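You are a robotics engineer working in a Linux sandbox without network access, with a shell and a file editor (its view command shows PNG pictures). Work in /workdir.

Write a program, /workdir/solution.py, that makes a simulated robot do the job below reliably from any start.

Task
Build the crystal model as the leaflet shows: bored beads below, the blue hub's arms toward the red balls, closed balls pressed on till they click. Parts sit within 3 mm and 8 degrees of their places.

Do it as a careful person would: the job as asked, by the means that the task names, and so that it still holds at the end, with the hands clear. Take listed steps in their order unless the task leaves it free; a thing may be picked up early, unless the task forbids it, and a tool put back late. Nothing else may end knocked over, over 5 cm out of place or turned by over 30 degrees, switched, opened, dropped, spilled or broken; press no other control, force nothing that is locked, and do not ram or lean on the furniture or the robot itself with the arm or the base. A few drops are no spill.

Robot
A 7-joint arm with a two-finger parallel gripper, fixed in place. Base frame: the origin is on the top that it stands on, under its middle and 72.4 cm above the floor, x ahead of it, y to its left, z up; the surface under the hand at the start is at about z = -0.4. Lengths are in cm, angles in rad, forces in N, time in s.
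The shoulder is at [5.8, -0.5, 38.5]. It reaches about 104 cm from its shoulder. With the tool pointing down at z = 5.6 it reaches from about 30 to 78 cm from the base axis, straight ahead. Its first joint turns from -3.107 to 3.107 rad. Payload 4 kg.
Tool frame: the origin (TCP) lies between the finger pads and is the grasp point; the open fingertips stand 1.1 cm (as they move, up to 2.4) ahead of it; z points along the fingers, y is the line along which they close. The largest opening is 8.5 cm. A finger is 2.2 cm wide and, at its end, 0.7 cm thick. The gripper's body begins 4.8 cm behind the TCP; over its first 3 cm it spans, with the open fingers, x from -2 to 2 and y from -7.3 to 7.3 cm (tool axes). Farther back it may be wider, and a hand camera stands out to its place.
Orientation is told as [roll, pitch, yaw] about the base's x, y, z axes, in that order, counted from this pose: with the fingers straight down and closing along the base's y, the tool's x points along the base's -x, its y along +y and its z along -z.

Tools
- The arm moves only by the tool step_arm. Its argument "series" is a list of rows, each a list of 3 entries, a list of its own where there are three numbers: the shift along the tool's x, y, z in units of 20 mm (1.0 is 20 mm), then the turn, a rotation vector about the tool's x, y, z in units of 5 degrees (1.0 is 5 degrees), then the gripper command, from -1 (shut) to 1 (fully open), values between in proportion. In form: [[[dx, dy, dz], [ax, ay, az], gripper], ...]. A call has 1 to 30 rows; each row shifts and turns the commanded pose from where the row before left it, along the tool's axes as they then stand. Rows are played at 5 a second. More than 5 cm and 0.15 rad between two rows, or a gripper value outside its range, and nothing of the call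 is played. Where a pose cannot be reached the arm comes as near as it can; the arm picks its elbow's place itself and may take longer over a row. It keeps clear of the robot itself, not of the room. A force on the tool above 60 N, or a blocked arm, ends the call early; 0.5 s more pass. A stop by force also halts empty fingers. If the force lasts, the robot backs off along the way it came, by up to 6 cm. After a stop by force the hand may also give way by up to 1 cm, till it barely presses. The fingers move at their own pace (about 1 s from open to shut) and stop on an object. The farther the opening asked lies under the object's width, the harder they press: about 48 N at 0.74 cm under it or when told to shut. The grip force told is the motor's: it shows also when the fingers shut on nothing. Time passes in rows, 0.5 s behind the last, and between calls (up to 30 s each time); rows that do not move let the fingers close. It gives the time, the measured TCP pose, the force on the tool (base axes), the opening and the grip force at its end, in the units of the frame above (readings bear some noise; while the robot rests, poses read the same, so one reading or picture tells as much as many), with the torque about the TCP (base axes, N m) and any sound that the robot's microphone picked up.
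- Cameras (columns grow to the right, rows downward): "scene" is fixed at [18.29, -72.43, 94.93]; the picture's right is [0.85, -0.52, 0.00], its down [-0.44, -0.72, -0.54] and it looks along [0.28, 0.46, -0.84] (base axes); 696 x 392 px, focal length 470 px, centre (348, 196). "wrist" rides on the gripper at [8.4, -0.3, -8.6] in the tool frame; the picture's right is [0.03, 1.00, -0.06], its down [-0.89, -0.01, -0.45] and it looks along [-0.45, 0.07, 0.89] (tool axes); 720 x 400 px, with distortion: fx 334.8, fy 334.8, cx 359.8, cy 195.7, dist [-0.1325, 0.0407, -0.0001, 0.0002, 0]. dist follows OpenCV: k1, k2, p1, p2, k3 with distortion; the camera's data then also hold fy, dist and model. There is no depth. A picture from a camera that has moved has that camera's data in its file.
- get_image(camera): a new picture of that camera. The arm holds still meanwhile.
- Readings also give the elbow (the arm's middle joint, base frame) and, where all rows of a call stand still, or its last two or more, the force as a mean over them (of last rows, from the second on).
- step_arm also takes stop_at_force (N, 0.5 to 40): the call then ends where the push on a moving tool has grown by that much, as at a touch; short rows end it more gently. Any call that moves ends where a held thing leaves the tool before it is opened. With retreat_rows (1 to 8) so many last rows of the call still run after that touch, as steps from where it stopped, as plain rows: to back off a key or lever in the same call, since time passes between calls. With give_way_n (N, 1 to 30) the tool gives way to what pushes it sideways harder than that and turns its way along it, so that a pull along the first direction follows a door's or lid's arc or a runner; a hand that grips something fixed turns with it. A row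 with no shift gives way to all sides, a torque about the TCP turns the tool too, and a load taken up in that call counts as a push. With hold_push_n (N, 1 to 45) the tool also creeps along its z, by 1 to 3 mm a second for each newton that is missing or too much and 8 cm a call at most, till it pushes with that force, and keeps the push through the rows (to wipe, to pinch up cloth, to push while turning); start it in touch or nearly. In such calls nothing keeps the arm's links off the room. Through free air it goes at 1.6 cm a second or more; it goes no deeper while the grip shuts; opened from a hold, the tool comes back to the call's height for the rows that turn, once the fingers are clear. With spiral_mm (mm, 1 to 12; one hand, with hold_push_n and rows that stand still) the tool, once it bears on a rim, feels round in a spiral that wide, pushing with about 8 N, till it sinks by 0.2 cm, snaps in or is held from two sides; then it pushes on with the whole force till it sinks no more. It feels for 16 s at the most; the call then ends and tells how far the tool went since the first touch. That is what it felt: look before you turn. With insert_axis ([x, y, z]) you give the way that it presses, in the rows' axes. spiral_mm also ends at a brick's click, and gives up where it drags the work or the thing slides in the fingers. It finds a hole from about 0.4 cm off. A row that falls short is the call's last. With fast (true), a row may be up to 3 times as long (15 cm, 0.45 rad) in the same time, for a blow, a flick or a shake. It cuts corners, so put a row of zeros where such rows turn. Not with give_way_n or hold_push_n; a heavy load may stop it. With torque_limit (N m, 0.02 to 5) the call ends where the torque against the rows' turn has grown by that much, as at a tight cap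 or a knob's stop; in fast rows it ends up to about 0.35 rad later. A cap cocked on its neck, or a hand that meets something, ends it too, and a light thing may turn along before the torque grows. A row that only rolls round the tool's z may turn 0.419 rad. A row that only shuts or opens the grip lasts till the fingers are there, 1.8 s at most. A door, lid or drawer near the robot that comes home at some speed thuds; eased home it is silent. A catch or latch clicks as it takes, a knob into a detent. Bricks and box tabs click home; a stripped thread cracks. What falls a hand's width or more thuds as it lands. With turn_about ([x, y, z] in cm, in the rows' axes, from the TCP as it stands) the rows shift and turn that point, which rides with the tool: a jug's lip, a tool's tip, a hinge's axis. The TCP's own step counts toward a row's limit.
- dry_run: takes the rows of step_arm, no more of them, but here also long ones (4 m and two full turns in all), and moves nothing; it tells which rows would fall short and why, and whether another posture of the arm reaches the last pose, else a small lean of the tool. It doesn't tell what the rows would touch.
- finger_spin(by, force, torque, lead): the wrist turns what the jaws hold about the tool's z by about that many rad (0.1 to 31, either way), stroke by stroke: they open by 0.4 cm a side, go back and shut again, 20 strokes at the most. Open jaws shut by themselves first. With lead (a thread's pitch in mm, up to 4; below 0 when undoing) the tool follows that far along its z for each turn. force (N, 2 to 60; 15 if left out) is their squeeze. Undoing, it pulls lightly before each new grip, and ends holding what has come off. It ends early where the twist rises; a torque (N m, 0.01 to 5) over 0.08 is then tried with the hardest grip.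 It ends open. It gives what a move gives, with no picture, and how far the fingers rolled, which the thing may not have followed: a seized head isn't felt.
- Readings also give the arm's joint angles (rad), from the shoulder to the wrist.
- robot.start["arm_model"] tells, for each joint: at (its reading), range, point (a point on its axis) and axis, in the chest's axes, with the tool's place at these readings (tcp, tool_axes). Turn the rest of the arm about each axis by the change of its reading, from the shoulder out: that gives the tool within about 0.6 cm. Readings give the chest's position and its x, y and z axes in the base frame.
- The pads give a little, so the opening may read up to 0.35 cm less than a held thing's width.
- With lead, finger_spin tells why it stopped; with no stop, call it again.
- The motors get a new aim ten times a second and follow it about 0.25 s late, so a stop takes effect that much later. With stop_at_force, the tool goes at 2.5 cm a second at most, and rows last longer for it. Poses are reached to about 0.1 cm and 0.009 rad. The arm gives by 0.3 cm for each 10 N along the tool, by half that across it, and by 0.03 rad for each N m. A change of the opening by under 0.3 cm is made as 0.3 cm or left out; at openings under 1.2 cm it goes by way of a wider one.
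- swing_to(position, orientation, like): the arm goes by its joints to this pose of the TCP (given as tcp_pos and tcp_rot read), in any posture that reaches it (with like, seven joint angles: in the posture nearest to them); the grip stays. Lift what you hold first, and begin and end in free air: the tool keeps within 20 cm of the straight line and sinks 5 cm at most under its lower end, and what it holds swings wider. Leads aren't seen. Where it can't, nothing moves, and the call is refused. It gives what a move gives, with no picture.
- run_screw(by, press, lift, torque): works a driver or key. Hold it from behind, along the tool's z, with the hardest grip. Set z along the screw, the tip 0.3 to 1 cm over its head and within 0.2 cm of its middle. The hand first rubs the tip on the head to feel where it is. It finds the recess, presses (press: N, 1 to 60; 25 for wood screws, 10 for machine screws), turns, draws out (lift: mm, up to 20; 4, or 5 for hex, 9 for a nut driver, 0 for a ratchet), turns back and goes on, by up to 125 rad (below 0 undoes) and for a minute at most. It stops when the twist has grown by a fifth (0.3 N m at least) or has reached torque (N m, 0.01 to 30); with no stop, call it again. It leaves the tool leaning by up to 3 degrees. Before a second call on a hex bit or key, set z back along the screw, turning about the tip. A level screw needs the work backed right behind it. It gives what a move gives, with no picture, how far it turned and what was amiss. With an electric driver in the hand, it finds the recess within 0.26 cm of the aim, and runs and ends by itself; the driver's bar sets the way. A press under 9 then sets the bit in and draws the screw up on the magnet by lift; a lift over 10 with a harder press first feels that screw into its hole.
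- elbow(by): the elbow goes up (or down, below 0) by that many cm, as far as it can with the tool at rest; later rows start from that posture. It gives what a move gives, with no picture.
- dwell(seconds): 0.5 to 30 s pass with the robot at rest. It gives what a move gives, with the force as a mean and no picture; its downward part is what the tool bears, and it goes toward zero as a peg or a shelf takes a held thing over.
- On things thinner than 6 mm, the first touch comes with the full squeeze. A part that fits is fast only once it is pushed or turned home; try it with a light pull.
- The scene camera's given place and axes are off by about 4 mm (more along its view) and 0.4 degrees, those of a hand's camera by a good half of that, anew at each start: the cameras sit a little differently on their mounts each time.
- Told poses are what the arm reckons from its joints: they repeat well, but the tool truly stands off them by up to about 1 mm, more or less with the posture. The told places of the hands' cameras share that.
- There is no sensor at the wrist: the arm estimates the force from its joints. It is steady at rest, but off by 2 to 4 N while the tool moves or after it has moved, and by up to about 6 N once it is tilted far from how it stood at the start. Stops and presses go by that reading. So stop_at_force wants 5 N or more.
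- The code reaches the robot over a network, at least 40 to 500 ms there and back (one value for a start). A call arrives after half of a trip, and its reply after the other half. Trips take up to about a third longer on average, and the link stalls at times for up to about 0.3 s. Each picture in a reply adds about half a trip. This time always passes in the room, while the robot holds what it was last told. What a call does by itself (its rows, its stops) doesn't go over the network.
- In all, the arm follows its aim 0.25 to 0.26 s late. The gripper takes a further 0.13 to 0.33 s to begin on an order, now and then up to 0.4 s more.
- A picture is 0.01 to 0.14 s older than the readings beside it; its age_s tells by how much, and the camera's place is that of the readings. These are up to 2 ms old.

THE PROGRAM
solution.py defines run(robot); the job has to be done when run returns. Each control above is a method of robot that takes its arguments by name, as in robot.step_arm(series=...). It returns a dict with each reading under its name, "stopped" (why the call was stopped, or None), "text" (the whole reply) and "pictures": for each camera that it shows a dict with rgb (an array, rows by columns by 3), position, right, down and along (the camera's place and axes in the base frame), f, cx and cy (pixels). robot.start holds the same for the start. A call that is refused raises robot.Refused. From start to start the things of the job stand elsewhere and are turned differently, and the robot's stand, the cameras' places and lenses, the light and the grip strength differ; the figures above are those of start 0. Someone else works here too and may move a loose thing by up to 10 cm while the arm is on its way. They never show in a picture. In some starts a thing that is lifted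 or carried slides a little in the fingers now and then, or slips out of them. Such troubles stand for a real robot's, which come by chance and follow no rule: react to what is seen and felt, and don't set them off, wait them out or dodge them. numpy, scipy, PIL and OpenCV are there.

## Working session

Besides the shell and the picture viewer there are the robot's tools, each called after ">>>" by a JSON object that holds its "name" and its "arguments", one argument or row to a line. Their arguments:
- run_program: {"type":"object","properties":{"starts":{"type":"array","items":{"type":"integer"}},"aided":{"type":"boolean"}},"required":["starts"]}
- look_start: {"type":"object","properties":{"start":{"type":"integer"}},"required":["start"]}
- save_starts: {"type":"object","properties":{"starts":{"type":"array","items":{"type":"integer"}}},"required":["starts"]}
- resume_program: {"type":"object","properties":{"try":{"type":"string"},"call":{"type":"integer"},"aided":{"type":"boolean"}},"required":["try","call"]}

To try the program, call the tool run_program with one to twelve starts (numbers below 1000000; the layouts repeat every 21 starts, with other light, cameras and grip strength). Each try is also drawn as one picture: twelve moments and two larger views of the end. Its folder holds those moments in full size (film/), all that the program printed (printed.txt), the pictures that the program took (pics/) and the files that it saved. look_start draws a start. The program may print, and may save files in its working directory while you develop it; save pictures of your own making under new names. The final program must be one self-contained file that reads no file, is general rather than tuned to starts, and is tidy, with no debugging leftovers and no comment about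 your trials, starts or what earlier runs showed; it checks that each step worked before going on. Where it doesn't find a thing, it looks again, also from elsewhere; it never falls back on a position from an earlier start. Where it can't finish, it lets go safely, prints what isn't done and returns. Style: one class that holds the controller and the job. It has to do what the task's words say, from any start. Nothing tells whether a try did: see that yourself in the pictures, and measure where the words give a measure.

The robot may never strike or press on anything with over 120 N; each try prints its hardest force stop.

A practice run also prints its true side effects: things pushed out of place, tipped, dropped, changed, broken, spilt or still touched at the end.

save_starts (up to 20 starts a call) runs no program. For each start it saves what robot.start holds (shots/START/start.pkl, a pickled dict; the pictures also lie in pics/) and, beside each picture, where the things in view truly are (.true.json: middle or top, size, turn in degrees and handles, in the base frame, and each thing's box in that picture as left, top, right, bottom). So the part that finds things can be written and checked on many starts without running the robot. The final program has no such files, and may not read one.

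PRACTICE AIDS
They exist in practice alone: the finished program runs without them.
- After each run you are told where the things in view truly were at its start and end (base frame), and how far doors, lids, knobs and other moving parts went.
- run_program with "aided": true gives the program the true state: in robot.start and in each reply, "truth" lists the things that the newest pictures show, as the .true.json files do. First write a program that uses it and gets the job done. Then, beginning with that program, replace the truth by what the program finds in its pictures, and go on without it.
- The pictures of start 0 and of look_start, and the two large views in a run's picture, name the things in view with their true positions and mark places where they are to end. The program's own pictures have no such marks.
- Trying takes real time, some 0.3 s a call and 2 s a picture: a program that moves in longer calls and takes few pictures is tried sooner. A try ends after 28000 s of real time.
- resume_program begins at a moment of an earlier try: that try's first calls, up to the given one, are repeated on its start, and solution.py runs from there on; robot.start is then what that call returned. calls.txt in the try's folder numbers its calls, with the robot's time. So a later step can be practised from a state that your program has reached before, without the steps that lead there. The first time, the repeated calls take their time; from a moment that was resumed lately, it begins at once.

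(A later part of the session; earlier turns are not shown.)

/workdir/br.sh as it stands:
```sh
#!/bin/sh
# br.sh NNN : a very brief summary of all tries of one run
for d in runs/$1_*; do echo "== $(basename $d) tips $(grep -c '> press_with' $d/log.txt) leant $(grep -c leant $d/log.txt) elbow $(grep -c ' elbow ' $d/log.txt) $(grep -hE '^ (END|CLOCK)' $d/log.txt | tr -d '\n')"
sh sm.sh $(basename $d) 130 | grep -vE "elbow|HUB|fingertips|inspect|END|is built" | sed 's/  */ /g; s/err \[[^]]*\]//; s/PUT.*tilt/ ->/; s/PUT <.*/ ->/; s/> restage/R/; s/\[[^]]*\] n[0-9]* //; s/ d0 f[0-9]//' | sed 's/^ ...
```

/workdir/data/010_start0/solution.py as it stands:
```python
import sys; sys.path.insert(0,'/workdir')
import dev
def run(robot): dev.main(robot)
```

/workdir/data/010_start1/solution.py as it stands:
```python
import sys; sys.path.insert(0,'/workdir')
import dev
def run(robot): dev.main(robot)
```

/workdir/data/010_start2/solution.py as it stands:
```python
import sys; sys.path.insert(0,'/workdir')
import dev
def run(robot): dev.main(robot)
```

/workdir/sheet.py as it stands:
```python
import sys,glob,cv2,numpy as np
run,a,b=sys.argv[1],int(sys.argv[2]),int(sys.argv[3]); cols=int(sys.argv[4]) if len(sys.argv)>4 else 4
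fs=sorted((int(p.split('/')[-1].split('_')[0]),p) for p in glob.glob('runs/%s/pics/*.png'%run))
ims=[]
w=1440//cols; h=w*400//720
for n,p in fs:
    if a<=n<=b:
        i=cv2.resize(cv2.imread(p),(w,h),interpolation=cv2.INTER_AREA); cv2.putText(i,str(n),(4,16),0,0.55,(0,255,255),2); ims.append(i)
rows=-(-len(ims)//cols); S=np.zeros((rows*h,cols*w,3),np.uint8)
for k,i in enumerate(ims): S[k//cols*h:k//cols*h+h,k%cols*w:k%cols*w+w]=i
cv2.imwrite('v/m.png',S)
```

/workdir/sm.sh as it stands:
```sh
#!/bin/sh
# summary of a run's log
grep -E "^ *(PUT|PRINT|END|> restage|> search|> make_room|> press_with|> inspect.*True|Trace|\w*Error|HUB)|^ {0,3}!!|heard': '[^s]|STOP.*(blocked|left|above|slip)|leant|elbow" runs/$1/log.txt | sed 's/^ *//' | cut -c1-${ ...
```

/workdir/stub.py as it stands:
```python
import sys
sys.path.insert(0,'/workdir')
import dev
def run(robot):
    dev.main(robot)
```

>>> {"name": "run_program", "arguments": {
  "starts": [611,612,613,614,615,616,617,618,619,620,621,622]
}}

```text
start 611: the program ran to its end; ended at 1168 s after 856 calls; force stops 0; side effects: none; picture: runs/042_start611/film.png
truly, at the start (base frame, cm): crystal model base middle [31.6, -31.1, 6.6], turned -21.0 degrees; green bead middle [-8.8, -23.4, 1.0], turned 77.0 degrees; green bead middle [15.8, -17.4, 1.0], turned -45.0 degrees; green bead middle [26.4, -43.8, 1.0], turned -124.0 degrees; green bead middle [68.8, -51.8, 1.0], turned -130.0 degrees; red bead middle [1.0, -26.1, 2.0], turned -70.0 degrees; blue hub middle [48.6, -49.9, 3.0], turned 87.0 degrees; green ball middle [12.1, -41.7, 1.0], turned -148.0 degrees; green ball middle [-8.2, -35.3, 1.0], turned -48.0 degrees; green ball middle [70.3, -31.0, 1.0], turned -79.0 degrees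; green ball middle [59.0, -50.3, 1.0], turned -30.0 degrees; red ball middle [14.5, -33.3, 2.0], turned 76.0 degrees; red ball middle [-1.0, -38.6, 0.8], turned 166.0 degrees; red ball middle [42.9, -30.4, 0.8], turned -117.0 degrees; red ball middle [62.0, -38.7, 2.0], turned 73.0 degrees; red ball middle [58.5, -34.7, 2.0], turned 68.0 degrees
truly, at the end (base frame, cm): crystal model base middle [31.5, -30.9, 6.6], turned -21.0 degrees; green bead middle [34.4, -37.4, 3.8], turned 157.0 degrees; green bead middle [25.0, -33.8, 3.8], turned -30.0 degrees; green bead middle [28.7, -24.5, 3.8], turned -103.0 degrees; green bead middle [38.0, -28.2, 3.8], turned -59.0 degrees; red bead middle [31.6, -31.0, 3.8], turned -43.0 degrees; blue hub middle [31.5, -31.0, 8.7], turned 69.0 degrees; green ball middle [28.7, -24.5, 13.9], turned -116.0 degrees; green ball middle [34.4, -37.4, 13.9], turned 13.0 degrees; green ball middle [25.1, -33.8, 13.9], turned -114.0 degrees; green ball middle [38.0, -28.1, 13.9], turned 58.0 degrees; red ball middle [33.4, -26.3, 8.9], turned 106.0 degrees; red ball middle [36.2, -32.8, 8.9], turned -137.0 degrees; red ball middle [31.5, -30.9, 13.9], turned 167.0 degrees; red ball middle [29.7, -35.6, 8.9], turned 67.0 degrees; red ball middle [26.9, -29.1, 8.9], turned 41.0 degrees
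The model is built.

start 612: the program ran to its end; ended at 631 s after 431 calls; force stops 0; side effects: none; picture: runs/042_start612/film.png
truly, at the start (base frame, cm): crystal model base middle [26.5, 28.6, 7.1], turned 102.0 degrees; green bead middle [28.8, 3.2, 2.6], turned -144.0 degrees; green bead middle [16.5, 11.1, 1.4], turned -79.0 degrees; green bead middle [39.1, -6.9, 1.4], turned -39.0 degrees; green bead middle [23.8, -3.9, 2.6], turned 104.0 degrees; red bead middle [38.9, 4.8, 1.2], turned -166.0 degrees; blue hub middle [40.6, 53.9, 3.5], turned -111.0 degrees; green ball middle [31.5, 16.8, 1.5], turned 95.0 degrees; green ball middle [39.9, 23.7, 1.5], turned 5.0 degrees; green ball middle [34.2, 52.0, 2.7], turned -73.0 degrees; green ball middle [42.2, 40.1, 1.5], turned -171.0 degrees; red ball middle [36.4, 13.0, 2.5], turned -62.0 degrees; red ball middle [23.8, 64.3, 2.5], turned 125.0 degrees; red ball middle [27.9, 73.4, 1.3], turned 4.0 degrees; red ball middle [28.7, 41.9, 2.5], turned 130.0 degrees; red ball middle [19.0, 68.0, 1.3], turned 29.0 degrees
truly, at the end (base frame, cm): crystal model base middle [26.5, 28.6, 7.1], turned 102.0 degrees; green bead middle [30.3, 34.6, 4.3], turned -114.0 degrees; green bead middle [10.8, 16.8, 1.4], turned -111.0 degrees; green bead middle [20.6, 32.5, 4.3], turned 66.0 degrees; green bead middle [22.7, 22.6, 4.3], turned 76.0 degrees; red bead middle [26.5, 28.6, 4.3], turned -145.0 degrees; blue hub middle [40.6, 53.9, 3.5], turned -111.0 degrees; green ball middle [31.5, 16.8, 1.5], turned 95.0 degrees; green ball middle [39.9, 23.7, 1.5], turned 5.0 degrees; green ball middle [34.2, 52.0, 2.7], turned -73.0 degrees; green ball middle [42.2, 40.1, 1.5], turned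 -171.0 degrees; red ball middle [36.4, 13.0, 2.5], turned -62.0 degrees; red ball middle [23.8, 64.3, 2.5], turned 125.0 degrees; red ball middle [27.9, 73.4, 1.3], turned 4.0 degrees; red ball middle [28.7, 41.9, 2.5], turned 130.0 degrees; red ball middle [19.0, 68.0, 1.3], turned 29.0 degrees
Not done: no grasp reaches a green bead; no green bead on the rod at (5, -5); no blue hub on the rod at (0, 0); no red ball on the rod at (5, 0); no red ball on the rod at (0, 5); no red ball on the rod at (-5, 0); no red ball on the rod at (0, -5); no red ball on the rod at (0, 0); no green ball on the rod at (5, 5); no green ball on the rod at (-5, 5); no green ball on the rod at (-5, -5); no green ball on the rod at (5, -5)

start 613: the program ran to its end; ended at 967 s after 643 calls; force stops 0; side effects: none; picture: runs/042_start613/film.png
truly, at the start (base frame, cm): crystal model base middle [59.3, -18.1, 6.4], turned 26.0 degrees; green bead middle [35.6, -29.5, 0.8], turned 23.0 degrees; green bead middle [34.3, -5.6, 0.8], turned 31.0 degrees; green bead middle [26.1, -28.8, 0.8], turned -120.0 degrees; green bead middle [58.3, -0.5, 0.8], turned 22.0 degrees; red bead middle [44.6, -27.6, 0.6], turned 26.0 degrees; blue hub middle [76.5, -14.7, 4.0], turned -158.0 degrees; green ball middle [18.9, -30.8, 0.8], turned 34.0 degrees; green ball middle [15.7, -25.3, 0.8], turned 105.0 degrees; green ball middle [94.1, -16.3, 0.8], turned -143.0 degrees; green ball middle [67.8, 0.1, 0.8], turned 58.0 degrees; red ball middle [40.1, -4.4, 0.6], turned 167.0 degrees; red ball middle [38.1, -22.1, 1.8], turned -25.0 degrees; red ball middle [74.2, -8.1, 1.8], turned -1.0 degrees; red ball middle [98.4, -7.0, 0.6], turned -62.0 degrees; red ball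 middle [47.8, -1.3, 0.6], turned 149.0 degrees
truly, at the end (base frame, cm): crystal model base middle [59.3, -18.1, 6.4], turned 26.0 degrees; green bead middle [52.6, -15.8, 3.6], turned 49.0 degrees; green bead middle [65.9, -20.4, 3.6], turned -154.0 degrees; green bead middle [56.9, -24.8, 3.6], turned -102.0 degrees; green bead middle [61.6, -11.5, 3.6], turned 31.0 degrees; red bead middle [59.3, -18.1, 3.6], turned 13.0 degrees; blue hub middle [59.3, -18.1, 8.5], turned -154.0 degrees; green ball middle [52.6, -15.8, 13.7], turned 90.0 degrees; green ball middle [57.0, -24.8, 13.7], turned 149.0 degrees; green ball middle [66.0, -20.4, 13.7], turned -135.0 degrees; green ball middle [61.6, -11.4, 13.7], turned 45.0 degrees; red ball middle [61.5, -22.6, 8.7], turned 133.0 degrees; red ball middle [54.8, -20.3, 8.7], turned 1.0 degrees; red ball middle [63.8, -15.9, 8.7], turned 50.0 degrees; red ball middle [59.3, -18.1, 13.7], turned 145.0 degrees; red ball middle [57.1, -13.6, 8.7], turned -146.0 degrees
The model is built.

start 614: the program ran to its end; ended at 742 s after 574 calls; force stops 0; side effects: none; picture: runs/042_start614/film.png
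truly, at the start (base frame, cm): crystal model base middle [45.7, -23.4, 6.8], turned -9.0 degrees; green bead middle [35.2, -12.1, 1.1], turned 151.0 degrees; green bead middle [12.7, -31.3, 1.1], turned 107.0 degrees; green bead middle [31.4, -33.5, 1.1], turned -20.0 degrees; green bead middle [88.4, -33.5, 1.1], turned -13.0 degrees; red bead middle [29.1, -11.2, 0.9], turned -27.0 degrees; blue hub middle [85.3, -23.5, 3.2], turned -25.0 degrees; green ball middle [29.2, -22.9, 2.4], turned -168.0 degrees; green ball middle [77.3, -35.5, 2.4], turned -53.0 degrees; green ball middle [57.5, -38.4, 1.2], turned -41.0 degrees; green ball middle [47.8, -39.1, 1.2], turned -170.0 degrees; red ball middle [23.4, -22.2, 2.2], turned -74.0 degrees; red ball middle [4.6, -28.3, 1.0], turned 81.0 degrees; red ball middle [60.4, -25.0, 2.2], turned 168.0 degrees; red ball middle [66.4, -17.8, 1.0], turned -65.0 degrees; red ball middle [25.7, -16.3, 2.2], turned 5.0 degrees
truly, at the end (base frame, cm): crystal model base middle [45.7, -23.3, 6.8], turned -9.0 degrees; green bead middle [41.5, -17.6, 4.0], turned 149.0 degrees; green bead middle [49.8, -29.0, 4.0], turned 160.0 degrees; green bead middle [40.0, -27.5, 4.0], turned 5.0 degrees; green bead middle [51.4, -19.2, 4.0], turned 95.0 degrees; red bead middle [45.7, -23.3, 4.0], turned -68.0 degrees; blue hub middle [45.7, -23.3, 8.9], turned 81.0 degrees; green ball middle [40.0, -27.5, 14.0], turned -162.0 degrees; green ball middle [51.4, -19.1, 14.0], turned -47.0 degrees; green ball middle [49.9, -29.0, 14.0], turned -38.0 degrees; green ball middle [41.5, -17.6, 14.0], turned -154.0 degrees; red ball middle [50.6, -24.1, 9.0], turned -53.0 degrees; red ball middle [45.7, -23.3, 14.0], turned 144.0 degrees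; red ball middle [46.4, -18.4, 9.0], turned 105.0 degrees; red ball middle [44.9, -28.2, 9.0], turned -83.0 degrees; red ball middle [40.7, -22.6, 9.0], turned -39.0 degrees
The model is built.

start 615: the program ran to its end; ended at 855 s after 661 calls; force stops 0; side effects: none; picture: runs/042_start615/film.png
truly, at the start (base frame, cm): crystal model base middle [48.7, -14.3, 6.3], turned -173.0 degrees; green bead middle [5.6, -28.0, 0.7], turned -123.0 degrees; green bead middle [24.3, -9.4, 0.7], turned 165.0 degrees; green bead middle [30.3, -32.0, 0.7], turned -63.0 degrees; green bead middle [61.7, -28.3, 0.7], turned 162.0 degrees; red bead middle [35.6, -23.9, 0.4], turned -125.0 degrees; blue hub middle [79.4, -5.1, 2.7], turned -140.0 degrees; green ball middle [72.2, -11.1, 1.9], turned 95.0 degrees; green ball middle [23.1, -26.0, 1.9], turned -150.0 degrees; green ball middle [66.8, -4.1, 0.7], turned -161.0 degrees; green ball middle [68.7, -24.9, 0.7], turned -122.0 degrees; red ball middle [49.3, -28.8, 0.5], turned 131.0 degrees; red ball middle [11.5, -33.4, 0.5], turned -111.0 degrees; red ball middle [33.7, -7.0, 0.5], turned -100.0 degrees; red ball middle [24.8, -20.5, 1.7], turned 72.0 degrees; red ball middle [88.6, -13.3, 0.5], turned 154.0 degrees
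truly, at the end (base frame, cm): crystal model base middle [48.6, -14.3, 6.3], turned -173.0 degrees; green bead middle [44.2, -19.9, 3.5], turned -75.0 degrees; green bead middle [43.0, -10.0, 3.5], turned -179.0 degrees; green bead middle [54.1, -18.8, 3.5], turned 16.0 degrees; green bead middle [52.9, -8.8, 3.5], turned -155.0 degrees; red bead middle [48.6, -14.3, 3.5], turned -76.0 degrees; blue hub middle [48.6, -14.3, 8.4], turned -173.0 degrees; green ball middle [44.2, -19.9, 13.5], turned 80.0 degrees; green ball middle [54.1, -18.7, 13.5], turned -119.0 degrees; green ball middle [52.9, -8.8, 13.5], turned -173.0 degrees; green ball middle [43.0, -10.0, 13.5], turned -115.0 degrees; red ball middle [53.5, -13.7, 8.6], turned 16.0 degrees; red ball middle [49.2, -19.3, 8.6], turned -82.0 degrees; red ball middle [48.0, -9.4, 8.6], turned -164.0 degrees; red ball middle [43.6, -14.9, 8.6], turned 18.0 degrees; red ball middle [48.6, -14.3, 13.6], turned 20.0 degrees
The model is built.

start 616: the program ran to its end; ended at 1050 s after 838 calls; force stops 0; side effects: none; picture: runs/042_start616/film.png
truly, at the start (base frame, cm): crystal model base middle [39.0, -6.8, 7.0], turned -71.0 degrees; green bead middle [16.9, -32.5, 1.4], turned 154.0 degrees; green bead middle [18.2, -2.6, 1.4], turned -88.0 degrees; green bead middle [27.3, -26.0, 1.4], turned 79.0 degrees; green bead middle [16.0, -13.9, 2.6], turned 63.0 degrees; red bead middle [4.0, -28.5, 1.1], turned 21.0 degrees; blue hub middle [61.9, 21.4, 4.6], turned -47.0 degrees; green ball middle [24.1, -11.1, 2.6], turned 93.0 degrees; green ball middle [62.1, 11.0, 2.6], turned -35.0 degrees; green ball middle [76.0, 6.7, 1.4], turned -111.0 degrees; green ball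 middle [47.3, 13.3, 1.4], turned 74.0 degrees; red ball middle [10.2, -29.5, 2.4], turned 126.0 degrees; red ball middle [17.5, -21.4, 2.4], turned 7.0 degrees; red ball middle [67.0, -1.5, 1.2], turned 33.0 degrees; red ball middle [52.3, 19.1, 1.2], turned -124.0 degrees; red ball middle [57.9, -1.6, 2.4], turned 18.0 degrees
truly, at the end (base frame, cm): crystal model base middle [38.8, -6.9, 7.0], turned -71.0 degrees; green bead middle [35.7, -13.2, 4.2], turned -152.0 degrees; green bead middle [45.2, -10.0, 4.2], turned 74.0 degrees; green bead middle [42.0, -0.5, 4.2], turned 146.0 degrees; green bead middle [32.5, -3.7, 4.2], turned 96.0 degrees; red bead middle [38.8, -6.8, 4.2], turned 110.0 degrees; blue hub middle [38.8, -6.8, 9.1], turned -72.0 degrees; green ball middle [42.0, -0.5, 14.3], turned 116.0 degrees; green ball middle [35.7, -13.2, 14.3], turned -70.0 degrees; green ball middle [45.2, -10.0, 14.3], turned -4.0 degrees; green ball middle [32.5, -3.7, 14.3], turned 49.0 degrees; red ball middle [38.8, -6.9, 14.3], turned 67.0 degrees; red ball middle [37.2, -2.1, 9.3], turned 88.0 degrees; red ball middle [34.1, -8.5, 9.3], turned 21.0 degrees; red ball middle [40.4, -11.6, 9.3], turned 168.0 degrees; red ball middle [43.6, -5.3, 9.3], turned 59.0 degrees
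The model is built.

start 617: the program ran to its end; ended at 402 s after 326 calls; force stops 0; side effects: none; picture: runs/042_start617/film.png
truly, at the start (base frame, cm): crystal model base middle [43.7, -7.2, 7.1], turned -127.0 degrees; green bead middle [17.4, -22.4, 2.6], turned -52.0 degrees; green bead middle [8.6, -30.1, 1.4], turned 154.0 degrees; green bead middle [32.2, -24.5, 1.4], turned -130.0 degrees; green bead middle [67.1, 28.9, 1.4], turned -41.0 degrees; red bead middle [24.4, -1.4, 1.2], turned -167.0 degrees; blue hub middle [67.2, 1.2, 3.4], turned 165.0 degrees; green ball middle [13.6, -33.9, 1.5], turned -174.0 degrees; green ball middle [22.4, -30.0, 1.5], turned 93.0 degrees; green ball middle [79.6, 19.0, 1.4], turned 130.0 degrees; green ball middle [73.5, 8.0, 1.5], turned -74.0 degrees; red ball middle [23.7, -15.1, 2.5], turned -49.0 degrees; red ball middle [5.5, -31.0, 1.3], turned -130.0 degrees; red ball middle [55.7, 0.1, 2.5], turned 162.0 degrees; red ball middle [56.1, 20.9, 1.3], turned -118.0 degrees; red ball middle [51.4, 17.2, 1.3], turned 72.0 degrees
truly, at the end (base frame, cm): crystal model base middle [43.7, -7.2, 7.1], turned -127.0 degrees; green bead middle [17.4, -22.4, 2.6], turned -52.0 degrees; green bead middle [8.6, -30.1, 1.4], turned 154.0 degrees; green bead middle [32.2, -24.5, 1.4], turned -130.0 degrees; green bead middle [67.1, 28.9, 1.4], turned -41.0 degrees; red bead middle [16.1, 2.4, 1.2], turned -135.0 degrees; blue hub middle [67.2, 1.2, 3.4], turned 165.0 degrees; green ball middle [13.6, -33.9, 1.5], turned -174.0 degrees; green ball middle [22.4, -30.0, 1.5], turned 93.0 degrees; green ball middle [79.6, 19.0, 1.4], turned 130.0 degrees; green ball middle [73.5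, 8.0, 1.5], turned -74.0 degrees; red ball middle [23.7, -15.1, 2.5], turned -49.0 degrees; red ball middle [5.5, -31.0, 1.3], turned -130.0 degrees; red ball middle [55.7, 0.1, 2.5], turned 162.0 degrees; red ball middle [56.1, 20.9, 1.3], turned -118.0 degrees; red ball middle [51.4, 17.2, 1.3], turned 72.0 degrees
Not done: no grasp reaches a red bead; no red bead on the rod at (0, 0); no green bead on the rod at (5, 5); no green bead on the rod at (-5, 5); no green bead on the rod at (-5, -5); no green bead on the rod at (5, -5); no blue hub on the rod at (0, 0); no red ball on the rod at (5, 0); no red ball on the rod at (0, 5); no red ball on the rod at (-5, 0); no red ball on the rod at (0, -5); no red ball on the rod at (0, 0); no green ball on the rod at (5, 5); no green ball on the rod at (-5, 5); no green ball on the rod at (-5, -5); no green ball on the rod at (5, -5)

start 618: the program ran to its end; ended at 722 s after 602 calls; force stops 0; side effects: none; picture: runs/042_start618/film.png
truly, at the start (base frame, cm): crystal model base middle [49.2, -27.1, 6.4], turned -24.0 degrees; green bead middle [20.4, -33.6, 0.8], turned -136.0 degrees; green bead middle [27.3, -13.0, 0.8], turned 173.0 degrees; green bead middle [64.5, -24.6, 0.8], turned -14.0 degrees; green bead middle [87.2, -33.8, 0.8], turned -27.0 degrees; red bead middle [65.8, -34.3, 1.7], turned 64.0 degrees; blue hub middle [72.7, -51.4, 2.8], turned 11.0 degrees; green ball middle [5.1, -24.0, 0.8], turned 66.0 degrees; green ball middle [64.5, -40.2, 2.0], turned 164.0 degrees; green ball middle [53.5, -46.6, 0.8], turned 99.0 degrees; green ball middle [27.7, -21.4, 2.0], turned -15.0 degrees; red ball middle [31.8, -25.4, 1.8], turned 55.0 degrees; red ball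 middle [6.5, -32.0, 0.6], turned -29.0 degrees; red ball middle [58.7, -48.4, 0.6], turned 176.0 degrees; red ball middle [85.4, -47.4, 0.6], turned 176.0 degrees; red ball middle [48.1, -43.3, 0.6], turned 102.0 degrees
truly, at the end (base frame, cm): crystal model base middle [49.1, -26.9, 6.4], turned -24.0 degrees; green bead middle [51.7, -33.5, 3.6], turned -97.0 degrees; green bead middle [42.5, -29.5, 3.6], turned -173.0 degrees; green bead middle [46.5, -20.3, 3.6], turned -12.0 degrees; green bead middle [55.6, -24.3, 3.6], turned 35.0 degrees; red bead middle [49.1, -26.9, 3.6], turned 51.0 degrees; blue hub middle [49.1, -26.9, 8.5], turned 156.0 degrees; green ball middle [55.7, -24.4, 13.7], turned 127.0 degrees; green ball middle [42.5, -29.5, 13.7], turned 159.0 degrees; green ball middle [46.5, -20.3, 13.7], turned 119.0 degrees; green ball middle [51.6, -33.5, 13.7], turned -6.0 degrees; red ball middle [44.5, -24.9, 8.7], turned 85.0 degrees; red ball middle [53.6, -28.9, 8.7], turned 27.0 degrees; red ball middle [47.0, -31.5, 8.7], turned 134.0 degrees; red ball middle [49.1, -26.9, 13.7], turned -93.0 degrees; red ball middle [51.1, -22.4, 8.7], turned -172.0 degrees
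The model is built.

start 619: the program ran to its end; ended at 803 s after 599 calls; force stops 0; side effects: none; picture: runs/042_start619/film.png
truly, at the start (base frame, cm): crystal model base middle [42.6, -36.3, 6.4], turned 158.0 degrees; green bead middle [1.4, -34.5, 0.8], turned 177.0 degrees; green bead middle [9.8, -39.4, 0.8], turned -13.0 degrees; green bead middle [35.7, -18.4, 0.8], turned 35.0 degrees; green bead middle [60.5, -48.3, 0.8], turned 108.0 degrees; red bead middle [20.8, -38.4, 0.6], turned -143.0 degrees; blue hub middle [77.2, -46.5, 4.0], turned 77.0 degrees; green ball middle [22.3, -21.4, 2.1], turned 83.0 degrees; green ball middle [22.9, -15.8, 0.9], turned -124.0 degrees; green ball middle [58.4, -42.0, 2.1], turned 177.0 degrees; green ball middle [58.7, -33.0, 2.1], turned -69.0 degrees; red ball middle [-0.3, -27.5, 0.6], turned 118.0 degrees; red ball middle [13.5, -31.8, 1.8], turned -101.0 degrees; red ball middle [72.3, -49.8, 0.6], turned -122.0 degrees; red ball middle [69.1, -27.6, 0.6], turned -49.0 degrees; peg board middle [19.0, -27.9, 0.3], turned -6.0 degrees
truly, at the end (base frame, cm): crystal model base middle [42.6, -36.2, 6.4], turned 159.0 degrees; green bead middle [49.1, -33.4, 3.6], turned -117.0 degrees; green bead middle [45.4, -42.7, 3.6], turned 20.0 degrees; green bead middle [39.7, -29.8, 3.6], turned 22.0 degrees; green bead middle [36.1, -39.1, 3.6], turned 102.0 degrees; red bead middle [42.5, -36.3, 3.6], turned -110.0 degrees; blue hub middle [42.5, -36.2, 8.6], turned 159.0 degrees; green ball middle [45.4, -42.7, 13.7], turned 89.0 degrees; green ball middle [49.0, -33.4, 13.7], turned -112.0 degrees; green ball middle [36.1, -39.1, 13.7], turned 167.0 degrees; green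 ball middle [39.7, -29.8, 13.7], turned -78.0 degrees; red ball middle [40.8, -40.9, 8.7], turned 142.0 degrees; red ball middle [37.9, -34.4, 8.7], turned -95.0 degrees; red ball middle [42.6, -36.2, 13.7], turned -161.0 degrees; red ball middle [47.2, -38.0, 8.7], turned -11.0 degrees; red ball middle [44.4, -31.6, 8.7], turned -41.0 degrees
The model is built.

start 620: the program ran to its end; ended at 871 s after 713 calls; force stops 0; side effects: none; picture: runs/042_start620/film.png
truly, at the start (base frame, cm): crystal model base middle [44.6, -22.6, 7.1], turned 13.0 degrees; green bead middle [20.0, -40.0, 1.5], turned -58.0 degrees; green bead middle [3.0, -33.6, 1.5], turned -91.0 degrees; green bead middle [35.0, -27.5, 1.5], turned 81.0 degrees; green bead middle [86.6, -26.2, 1.5], turned -111.0 degrees; red bead middle [19.9, -14.5, 1.3], turned -164.0 degrees; blue hub middle [64.8, -36.7, 3.5], turned 134.0 degrees; green ball middle [18.6, -31.0, 2.8], turned 151.0 degrees; green ball middle [12.9, -37.9, 1.6], turned -63.0 degrees; green ball middle [66.2, -10.9, 1.6], turned -11.0 degrees; green ball middle [79.4, -9.8, 1.6], turned -76.0 degrees; red ball middle [37.0, -11.9, 1.3], turned 87.0 degrees; red ball middle [34.3, -34.2, 1.3], turned 11.0 degrees; red ball middle [75.5, -32.6, 1.3], turned 12.0 degrees; red ball middle [18.9, -24.9, 2.5], turned 40.0 degrees; red ball middle [65.3, -18.3, 2.5], turned 37.0 degrees
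truly, at the end (base frame, cm): crystal model base middle [44.6, -22.6, 7.1], turned 13.0 degrees; green bead middle [48.4, -16.6, 4.3], turned 6.0 degrees; green bead middle [38.6, -18.9, 4.3], turned -20.0 degrees; green bead middle [50.7, -26.3, 4.3], turned 171.0 degrees; green bead middle [40.9, -28.6, 4.3], turned -81.0 degrees; red bead middle [44.7, -22.5, 4.3], turned -145.0 degrees; blue hub middle [44.6, -22.6, 9.3], turned 105.0 degrees; green ball middle [38.6, -18.9, 14.4], turned -172.0 degrees; green ball middle [40.9, -28.6, 14.4], turned -22.0 degrees; green ball middle [48.3, -16.6, 14.4], turned -7.0 degrees; green ball middle [50.7, -26.3, 14.4], turned -99.0 degrees; red ball middle [39.8, -23.7, 9.4], turned 94.0 degrees; red ball middle [49.5, -21.4, 9.4], turned 23.0 degrees; red ball middle [44.6, -22.6, 14.4], turned 150.0 degrees; red ball middle [45.8, -27.4, 9.4], turned 128.0 degrees; red ball middle [43.5, -17.7, 9.4], turned 20.0 degrees
The model is built.

start 621: the program ran to its end; ended at 719 s after 599 calls; force stops 0; side effects: none; picture: runs/042_start621/film.png
truly, at the start (base frame, cm): crystal model base middle [38.5, 14.2, 6.9], turned -139.0 degrees; green bead middle [23.6, -5.8, 2.4], turned -101.0 degrees; green bead middle [39.5, -8.2, 1.2], turned -106.0 degrees; green bead middle [22.2, -24.3, 1.2], turned 80.0 degrees; green bead middle [54.6, 31.2, 1.2], turned -30.0 degrees; red bead middle [17.9, 5.4, 1.0], turned -126.0 degrees; blue hub middle [61.1, 35.4, 3.3], turned -48.0 degrees; green ball middle [49.4, 20.1, 2.5], turned -132.0 degrees; green ball middle [29.7, -18.0, 1.3], turned 59.0 degrees; green ball middle [68.6, 14.0, 1.3], turned -84.0 degrees; green ball middle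 [30.9, -6.8, 2.5], turned 76.0 degrees; red ball middle [8.8, -22.6, 1.1], turned -156.0 degrees; red ball middle [32.6, 1.1, 1.1], turned 171.0 degrees; red ball middle [57.1, 27.5, 2.3], turned -109.0 degrees; red ball middle [18.0, -14.2, 2.3], turned 118.0 degrees; red ball middle [56.5, 4.7, 1.1], turned -149.0 degrees
truly, at the end (base frame, cm): crystal model base middle [38.5, 14.2, 6.9], turned -138.0 degrees; green bead middle [38.0, 7.1, 4.1], turned -85.0 degrees; green bead middle [38.9, 21.3, 4.1], turned -62.0 degrees; green bead middle [45.6, 13.8, 4.1], turned 155.0 degrees; green bead middle [31.5, 14.7, 4.1], turned -9.0 degrees; red bead middle [38.5, 14.2, 4.1], turned 139.0 degrees; blue hub middle [38.5, 14.2, 9.0], turned -49.0 degrees; green ball middle [38.9, 21.3, 14.1], turned -121.0 degrees; green ball middle [45.5, 13.8, 14.1], turned 119.0 degrees; green ball middle [38.1, 7.2, 14.1], turned -85.0 degrees; green ball middle [31.4, 14.6, 14.1], turned 121.0 degrees; red ball middle [41.8, 10.5, 9.1], turned 27.0 degrees; red ball middle [42.2, 17.5, 9.1], turned -177.0 degrees; red ball middle [34.7, 10.9, 9.1], turned -91.0 degrees; red ball middle [38.5, 14.2, 14.1], turned 109.0 degrees; red ball middle [35.2, 18.0, 9.1], turned -177.0 degrees
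The model is built.

start 622: the program ran to its end; ended at 928 s after 683 calls; force stops 0; side effects: none; picture: runs/042_start622/film.png
truly, at the start (base frame, cm): crystal model base middle [52.8, -17.0, 7.0], turned -52.0 degrees; green bead middle [41.1, -0.5, 1.3], turned -90.0 degrees; green bead middle [15.4, -30.9, 1.3], turned 25.0 degrees; green bead middle [48.0, -4.4, 1.3], turned 114.0 degrees; green bead middle [67.9, -3.0, 2.5], turned 105.0 degrees; red bead middle [35.8, -3.6, 1.1], turned 90.0 degrees; blue hub middle [82.1, -2.2, 4.6], turned 62.0 degrees; green ball middle [30.6, -29.1, 1.4], turned -78.0 degrees; green ball middle [36.5, -24.2, 1.4], turned 133.0 degrees; green ball middle [77.9, 6.2, 2.6], turned 114.0 degrees; green ball middle [81.9, -16.7, 1.4], turned -116.0 degrees; red ball middle [10.0, -26.4, 1.2], turned 180.0 degrees; red ball middle [57.0, 2.6, 1.2], turned 33.0 degrees; red ball middle [73.6, -16.7, 1.2], turned 131.0 degrees; red ball middle [67.7, -17.5, 1.2], turned 178.0 degrees; red ball middle [66.6, 4.1, 2.4], turned 75.0 degrees
truly, at the end (base frame, cm): crystal model base middle [52.7, -17.0, 7.0], turned -52.0 degrees; green bead middle [45.7, -16.1, 4.2], turned -106.0 degrees; green bead middle [59.8, -17.9, 4.2], turned 95.0 degrees; green bead middle [53.6, -10.0, 4.2], turned 77.0 degrees; green bead middle [51.9, -24.0, 4.2], turned 94.0 degrees; red bead middle [52.8, -17.0, 4.2], turned 70.0 degrees; blue hub middle [52.7, -17.0, 9.1], turned 40.0 degrees; green ball middle [45.7, -16.1, 14.2], turned -49.0 degrees; green ball middle [53.6, -10.0, 14.2], turned 160.0 degrees; green ball middle [59.8, -17.9, 14.2], turned 92.0 degrees; green ball middle [51.9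, -24.0, 14.2], turned -135.0 degrees; red ball middle [55.8, -20.9, 9.2], turned -122.0 degrees; red ball middle [56.7, -13.9, 9.2], turned -81.0 degrees; red ball middle [49.7, -13.1, 9.2], turned 123.0 degrees; red ball middle [52.7, -17.0, 14.2], turned 161.0 degrees; red ball middle [48.8, -20.1, 9.2], turned 117.0 degrees
The model is built.
```

```bash
cd /workdir && cp core.py v/core_042.py; cp stub.py solution.py; python - <<'E'
import cv2,glob,numpy as np
ims=[]
for s in (612,617):
    f=cv2.imread('runs/042_start%d/film.png'%s); ims.append(f[615:985])
cv2.imwrite('v/m.png',np.vstack(ims))
E
```

```text
(no output)
```

View /workdir/v/m.png

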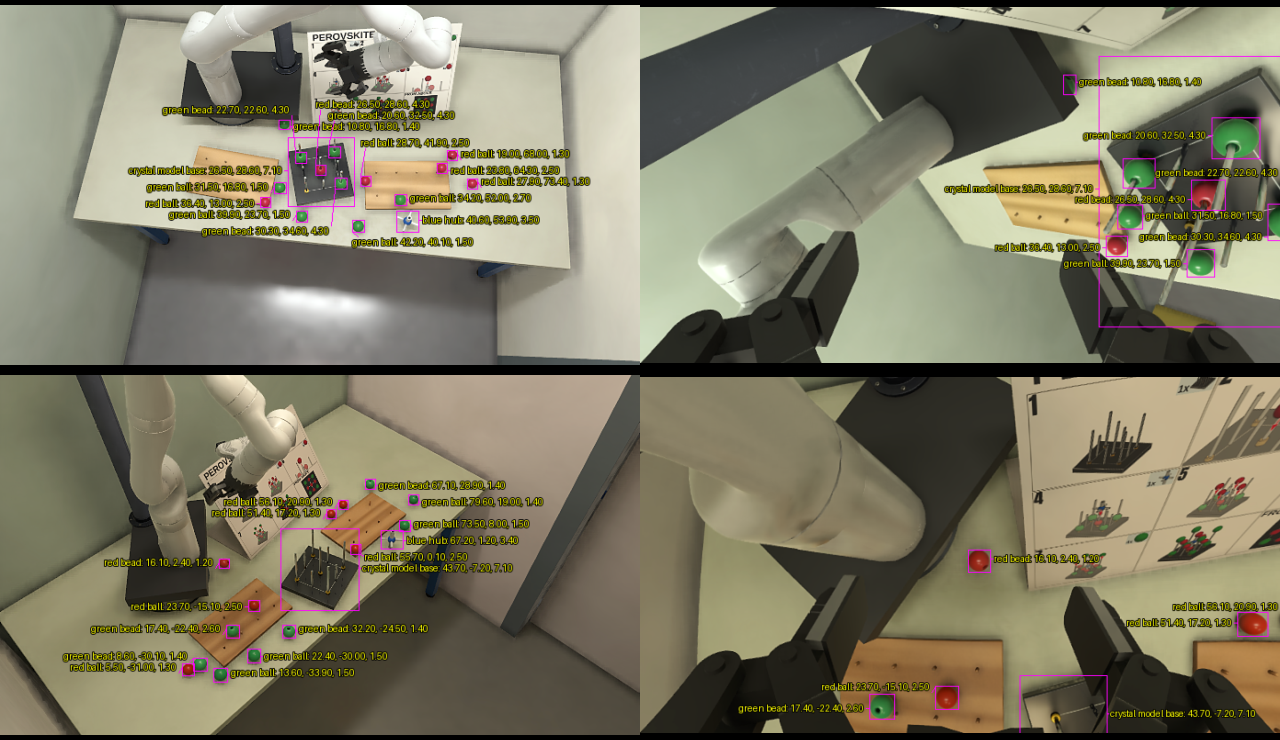

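>>> {"name": "run_program", "arguments": {
  "starts": [612,617],
  "aided": true
}}

```text
start 612: the program ran to its end; ended at 907 s after 633 calls; force stops 0; side effects: none; picture: runs/043_start612/film.png
truly, at the start (base frame, cm): crystal model base middle [26.5, 28.6, 7.1], turned 102.0 degrees; green bead middle [28.8, 3.2, 2.6], turned -144.0 degrees; green bead middle [16.5, 11.1, 1.4], turned -79.0 degrees; green bead middle [39.1, -6.9, 1.4], turned -39.0 degrees; green bead middle [23.8, -3.9, 2.6], turned 104.0 degrees; red bead middle [38.9, 4.8, 1.2], turned -166.0 degrees; blue hub middle [40.6, 53.9, 3.5], turned -111.0 degrees; green ball middle [31.5, 16.8, 1.5], turned 95.0 degrees; green ball middle [39.9, 23.7, 1.5], turned 5.0 degrees; green ball middle [34.2, 52.0, 2.7], turned -73.0 degrees; green ball middle [42.2, 40.1, 1.5], turned -171.0 degrees; red ball middle [36.4, 13.0, 2.5], turned -62.0 degrees; red ball middle [23.8, 64.3, 2.5], turned 125.0 degrees; red ball middle [27.9, 73.4, 1.3], turned 4.0 degrees; red ball middle [28.7, 41.9, 2.5], turned 130.0 degrees; red ball middle [19.0, 68.0, 1.3], turned 29.0 degrees
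truly, at the end (base frame, cm): crystal model base middle [26.4, 28.5, 7.1], turned 102.0 degrees; green bead middle [30.2, 34.5, 4.3], turned -110.0 degrees; green bead middle [22.6, 22.6, 4.3], turned -105.0 degrees; green bead middle [20.4, 32.4, 4.3], turned 78.0 degrees; green bead middle [32.4, 24.7, 4.3], turned 75.0 degrees; red bead middle [26.3, 28.5, 4.3], turned -141.0 degrees; blue hub middle [26.4, 28.5, 9.2], turned -77.0 degrees; green ball middle [30.2, 34.5, 14.3], turned 119.0 degrees; green ball middle [20.4, 32.3, 14.3], turned 34.0 degrees; green ball middle [32.3, 24.7, 14.3], turned -89.0 degrees; green ball middle [22.5, 22.6, 14.3], turned -163.0 degrees; red ball middle [25.3, 33.4, 9.3], turned -23.0 degrees; red ball middle [21.5, 27.5, 9.3], turned 48.0 degrees; red ball middle [27.4, 23.6, 9.3], turned 145.0 degrees; red ball middle [31.2, 29.6, 9.3], turned 112.0 degrees; red ball middle [26.4, 28.5, 14.3], turned -106.0 degrees
The model is built.

start 617: the program ran to its end; ended at 1265 s after 991 calls; force stops 0; side effects: none; picture: runs/043_start617/film.png
truly, at the start (base frame, cm): crystal model base middle [43.7, -7.2, 7.1], turned -127.0 degrees; green bead middle [17.4, -22.4, 2.6], turned -52.0 degrees; green bead middle [8.6, -30.1, 1.4], turned 154.0 degrees; green bead middle [32.2, -24.5, 1.4], turned -130.0 degrees; green bead middle [67.1, 28.9, 1.4], turned -41.0 degrees; red bead middle [24.4, -1.4, 1.2], turned -167.0 degrees; blue hub middle [67.2, 1.2, 3.4], turned 165.0 degrees; green ball middle [13.6, -33.9, 1.5], turned -174.0 degrees; green ball middle [22.4, -30.0, 1.5], turned 93.0 degrees; green ball middle [79.6, 19.0, 1.4], turned 130.0 degrees; green ball middle [73.5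, 8.0, 1.5], turned -74.0 degrees; red ball middle [23.7, -15.1, 2.5], turned -49.0 degrees; red ball middle [5.5, -31.0, 1.3], turned -130.0 degrees; red ball middle [55.7, 0.1, 2.5], turned 162.0 degrees; red ball middle [56.1, 20.9, 1.3], turned -118.0 degrees; red ball middle [51.4, 17.2, 1.3], turned 72.0 degrees
truly, at the end (base frame, cm): crystal model base middle [43.6, -7.2, 7.1], turned -127.0 degrees; green bead middle [36.6, -8.2, 4.2], turned -11.0 degrees; green bead middle [50.6, -6.1, 4.2], turned -27.0 degrees; green bead middle [42.6, -0.3, 4.2], turned -99.0 degrees; green bead middle [44.6, -14.1, 4.2], turned -101.0 degrees; red bead middle [43.6, -7.2, 4.2], turned -153.0 degrees; blue hub middle [43.6, -7.2, 9.2], turned 144.0 degrees; green ball middle [44.6, -14.2, 14.3], turned -118.0 degrees; green ball middle [42.6, -0.2, 14.3], turned 154.0 degrees; green ball middle [50.6, -6.2, 14.3], turned 82.0 degrees; green ball middle [36.6, -8.2, 14.3], turned -94.0 degrees; red ball middle [39.6, -4.2, 9.3], turned -9.0 degrees; red ball middle [43.6, -7.2, 14.3], turned 150.0 degrees; red ball middle [46.6, -3.2, 9.3], turned 136.0 degrees; red ball middle [47.6, -10.2, 9.3], turned 43.0 degrees; red ball middle [40.6, -11.2, 9.3], turned 25.0 degrees
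The model is built.
```

```bash
cd /workdir && sh br.sh 043 600; for s in 612 617; do ls runs/042_start$s/pics | grep "scene.png" | tr '\n' ' '; echo; done; python sheet.py 042_start617 60 130 5; cp v/m.png v/m2.png;  python sheet.py 042_start612 105 185 5; python -c "
import cv2,numpy as np
cv2.imwrite('/workdir/v/m.png',np.vstack([cv2.imread('/workdir/v/m2.png'),cv2.imread('/workdir/v/m.png')]))"
```

```text
== 043_start612 tips 0 leant 0 elbow 15  CLOCK 907.0 END built 15 cpu 31
R <green hole 4> 0.20; -> 0;R <green hole 4> 0.20; -> 0;R <red hole None> 0.20; -> 0;R <red hole 73> 0.20; -> 75;R <red hole 98> 0.20; -> 0;

== 043_start617 tips 1 leant 0 elbow 38  CLOCK 1264.6 END built 15 cpu 45
R <green hole 68> 0.20; -> 108;R <green hole 31> 0.20; -> 179;!! a green bead does not go on its rod; -> 180;R <green hole 64> 0.20; ->;#542 t685 9 [32.4, -16.05, 9.89] [0.005, 0.0, 2.615] F [-0.1, 0.9, 0.0] g 0.0 10.3 q [-0.4 0.7 0.2 2.3 -0.6 0.2 0.6] STOP sto;!! a part slipped out of the fingers;> search red;R <red hole 14> 0.20; -> 162;R <red hole 17> 0.20; -> 146;R <red hole 31> 0.20; -> 102;R <red hole 72> 0.20; -> 61;R <red hole 114> 0.20; -> 0;R <green hole 5> 0.20; -> 180;R <green hole 3> 0.20; -> 101;R <green hole 73> 0.20; -> 0;

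000_scene.png 003_scene.png 
000_scene.png 003_scene.png 
```

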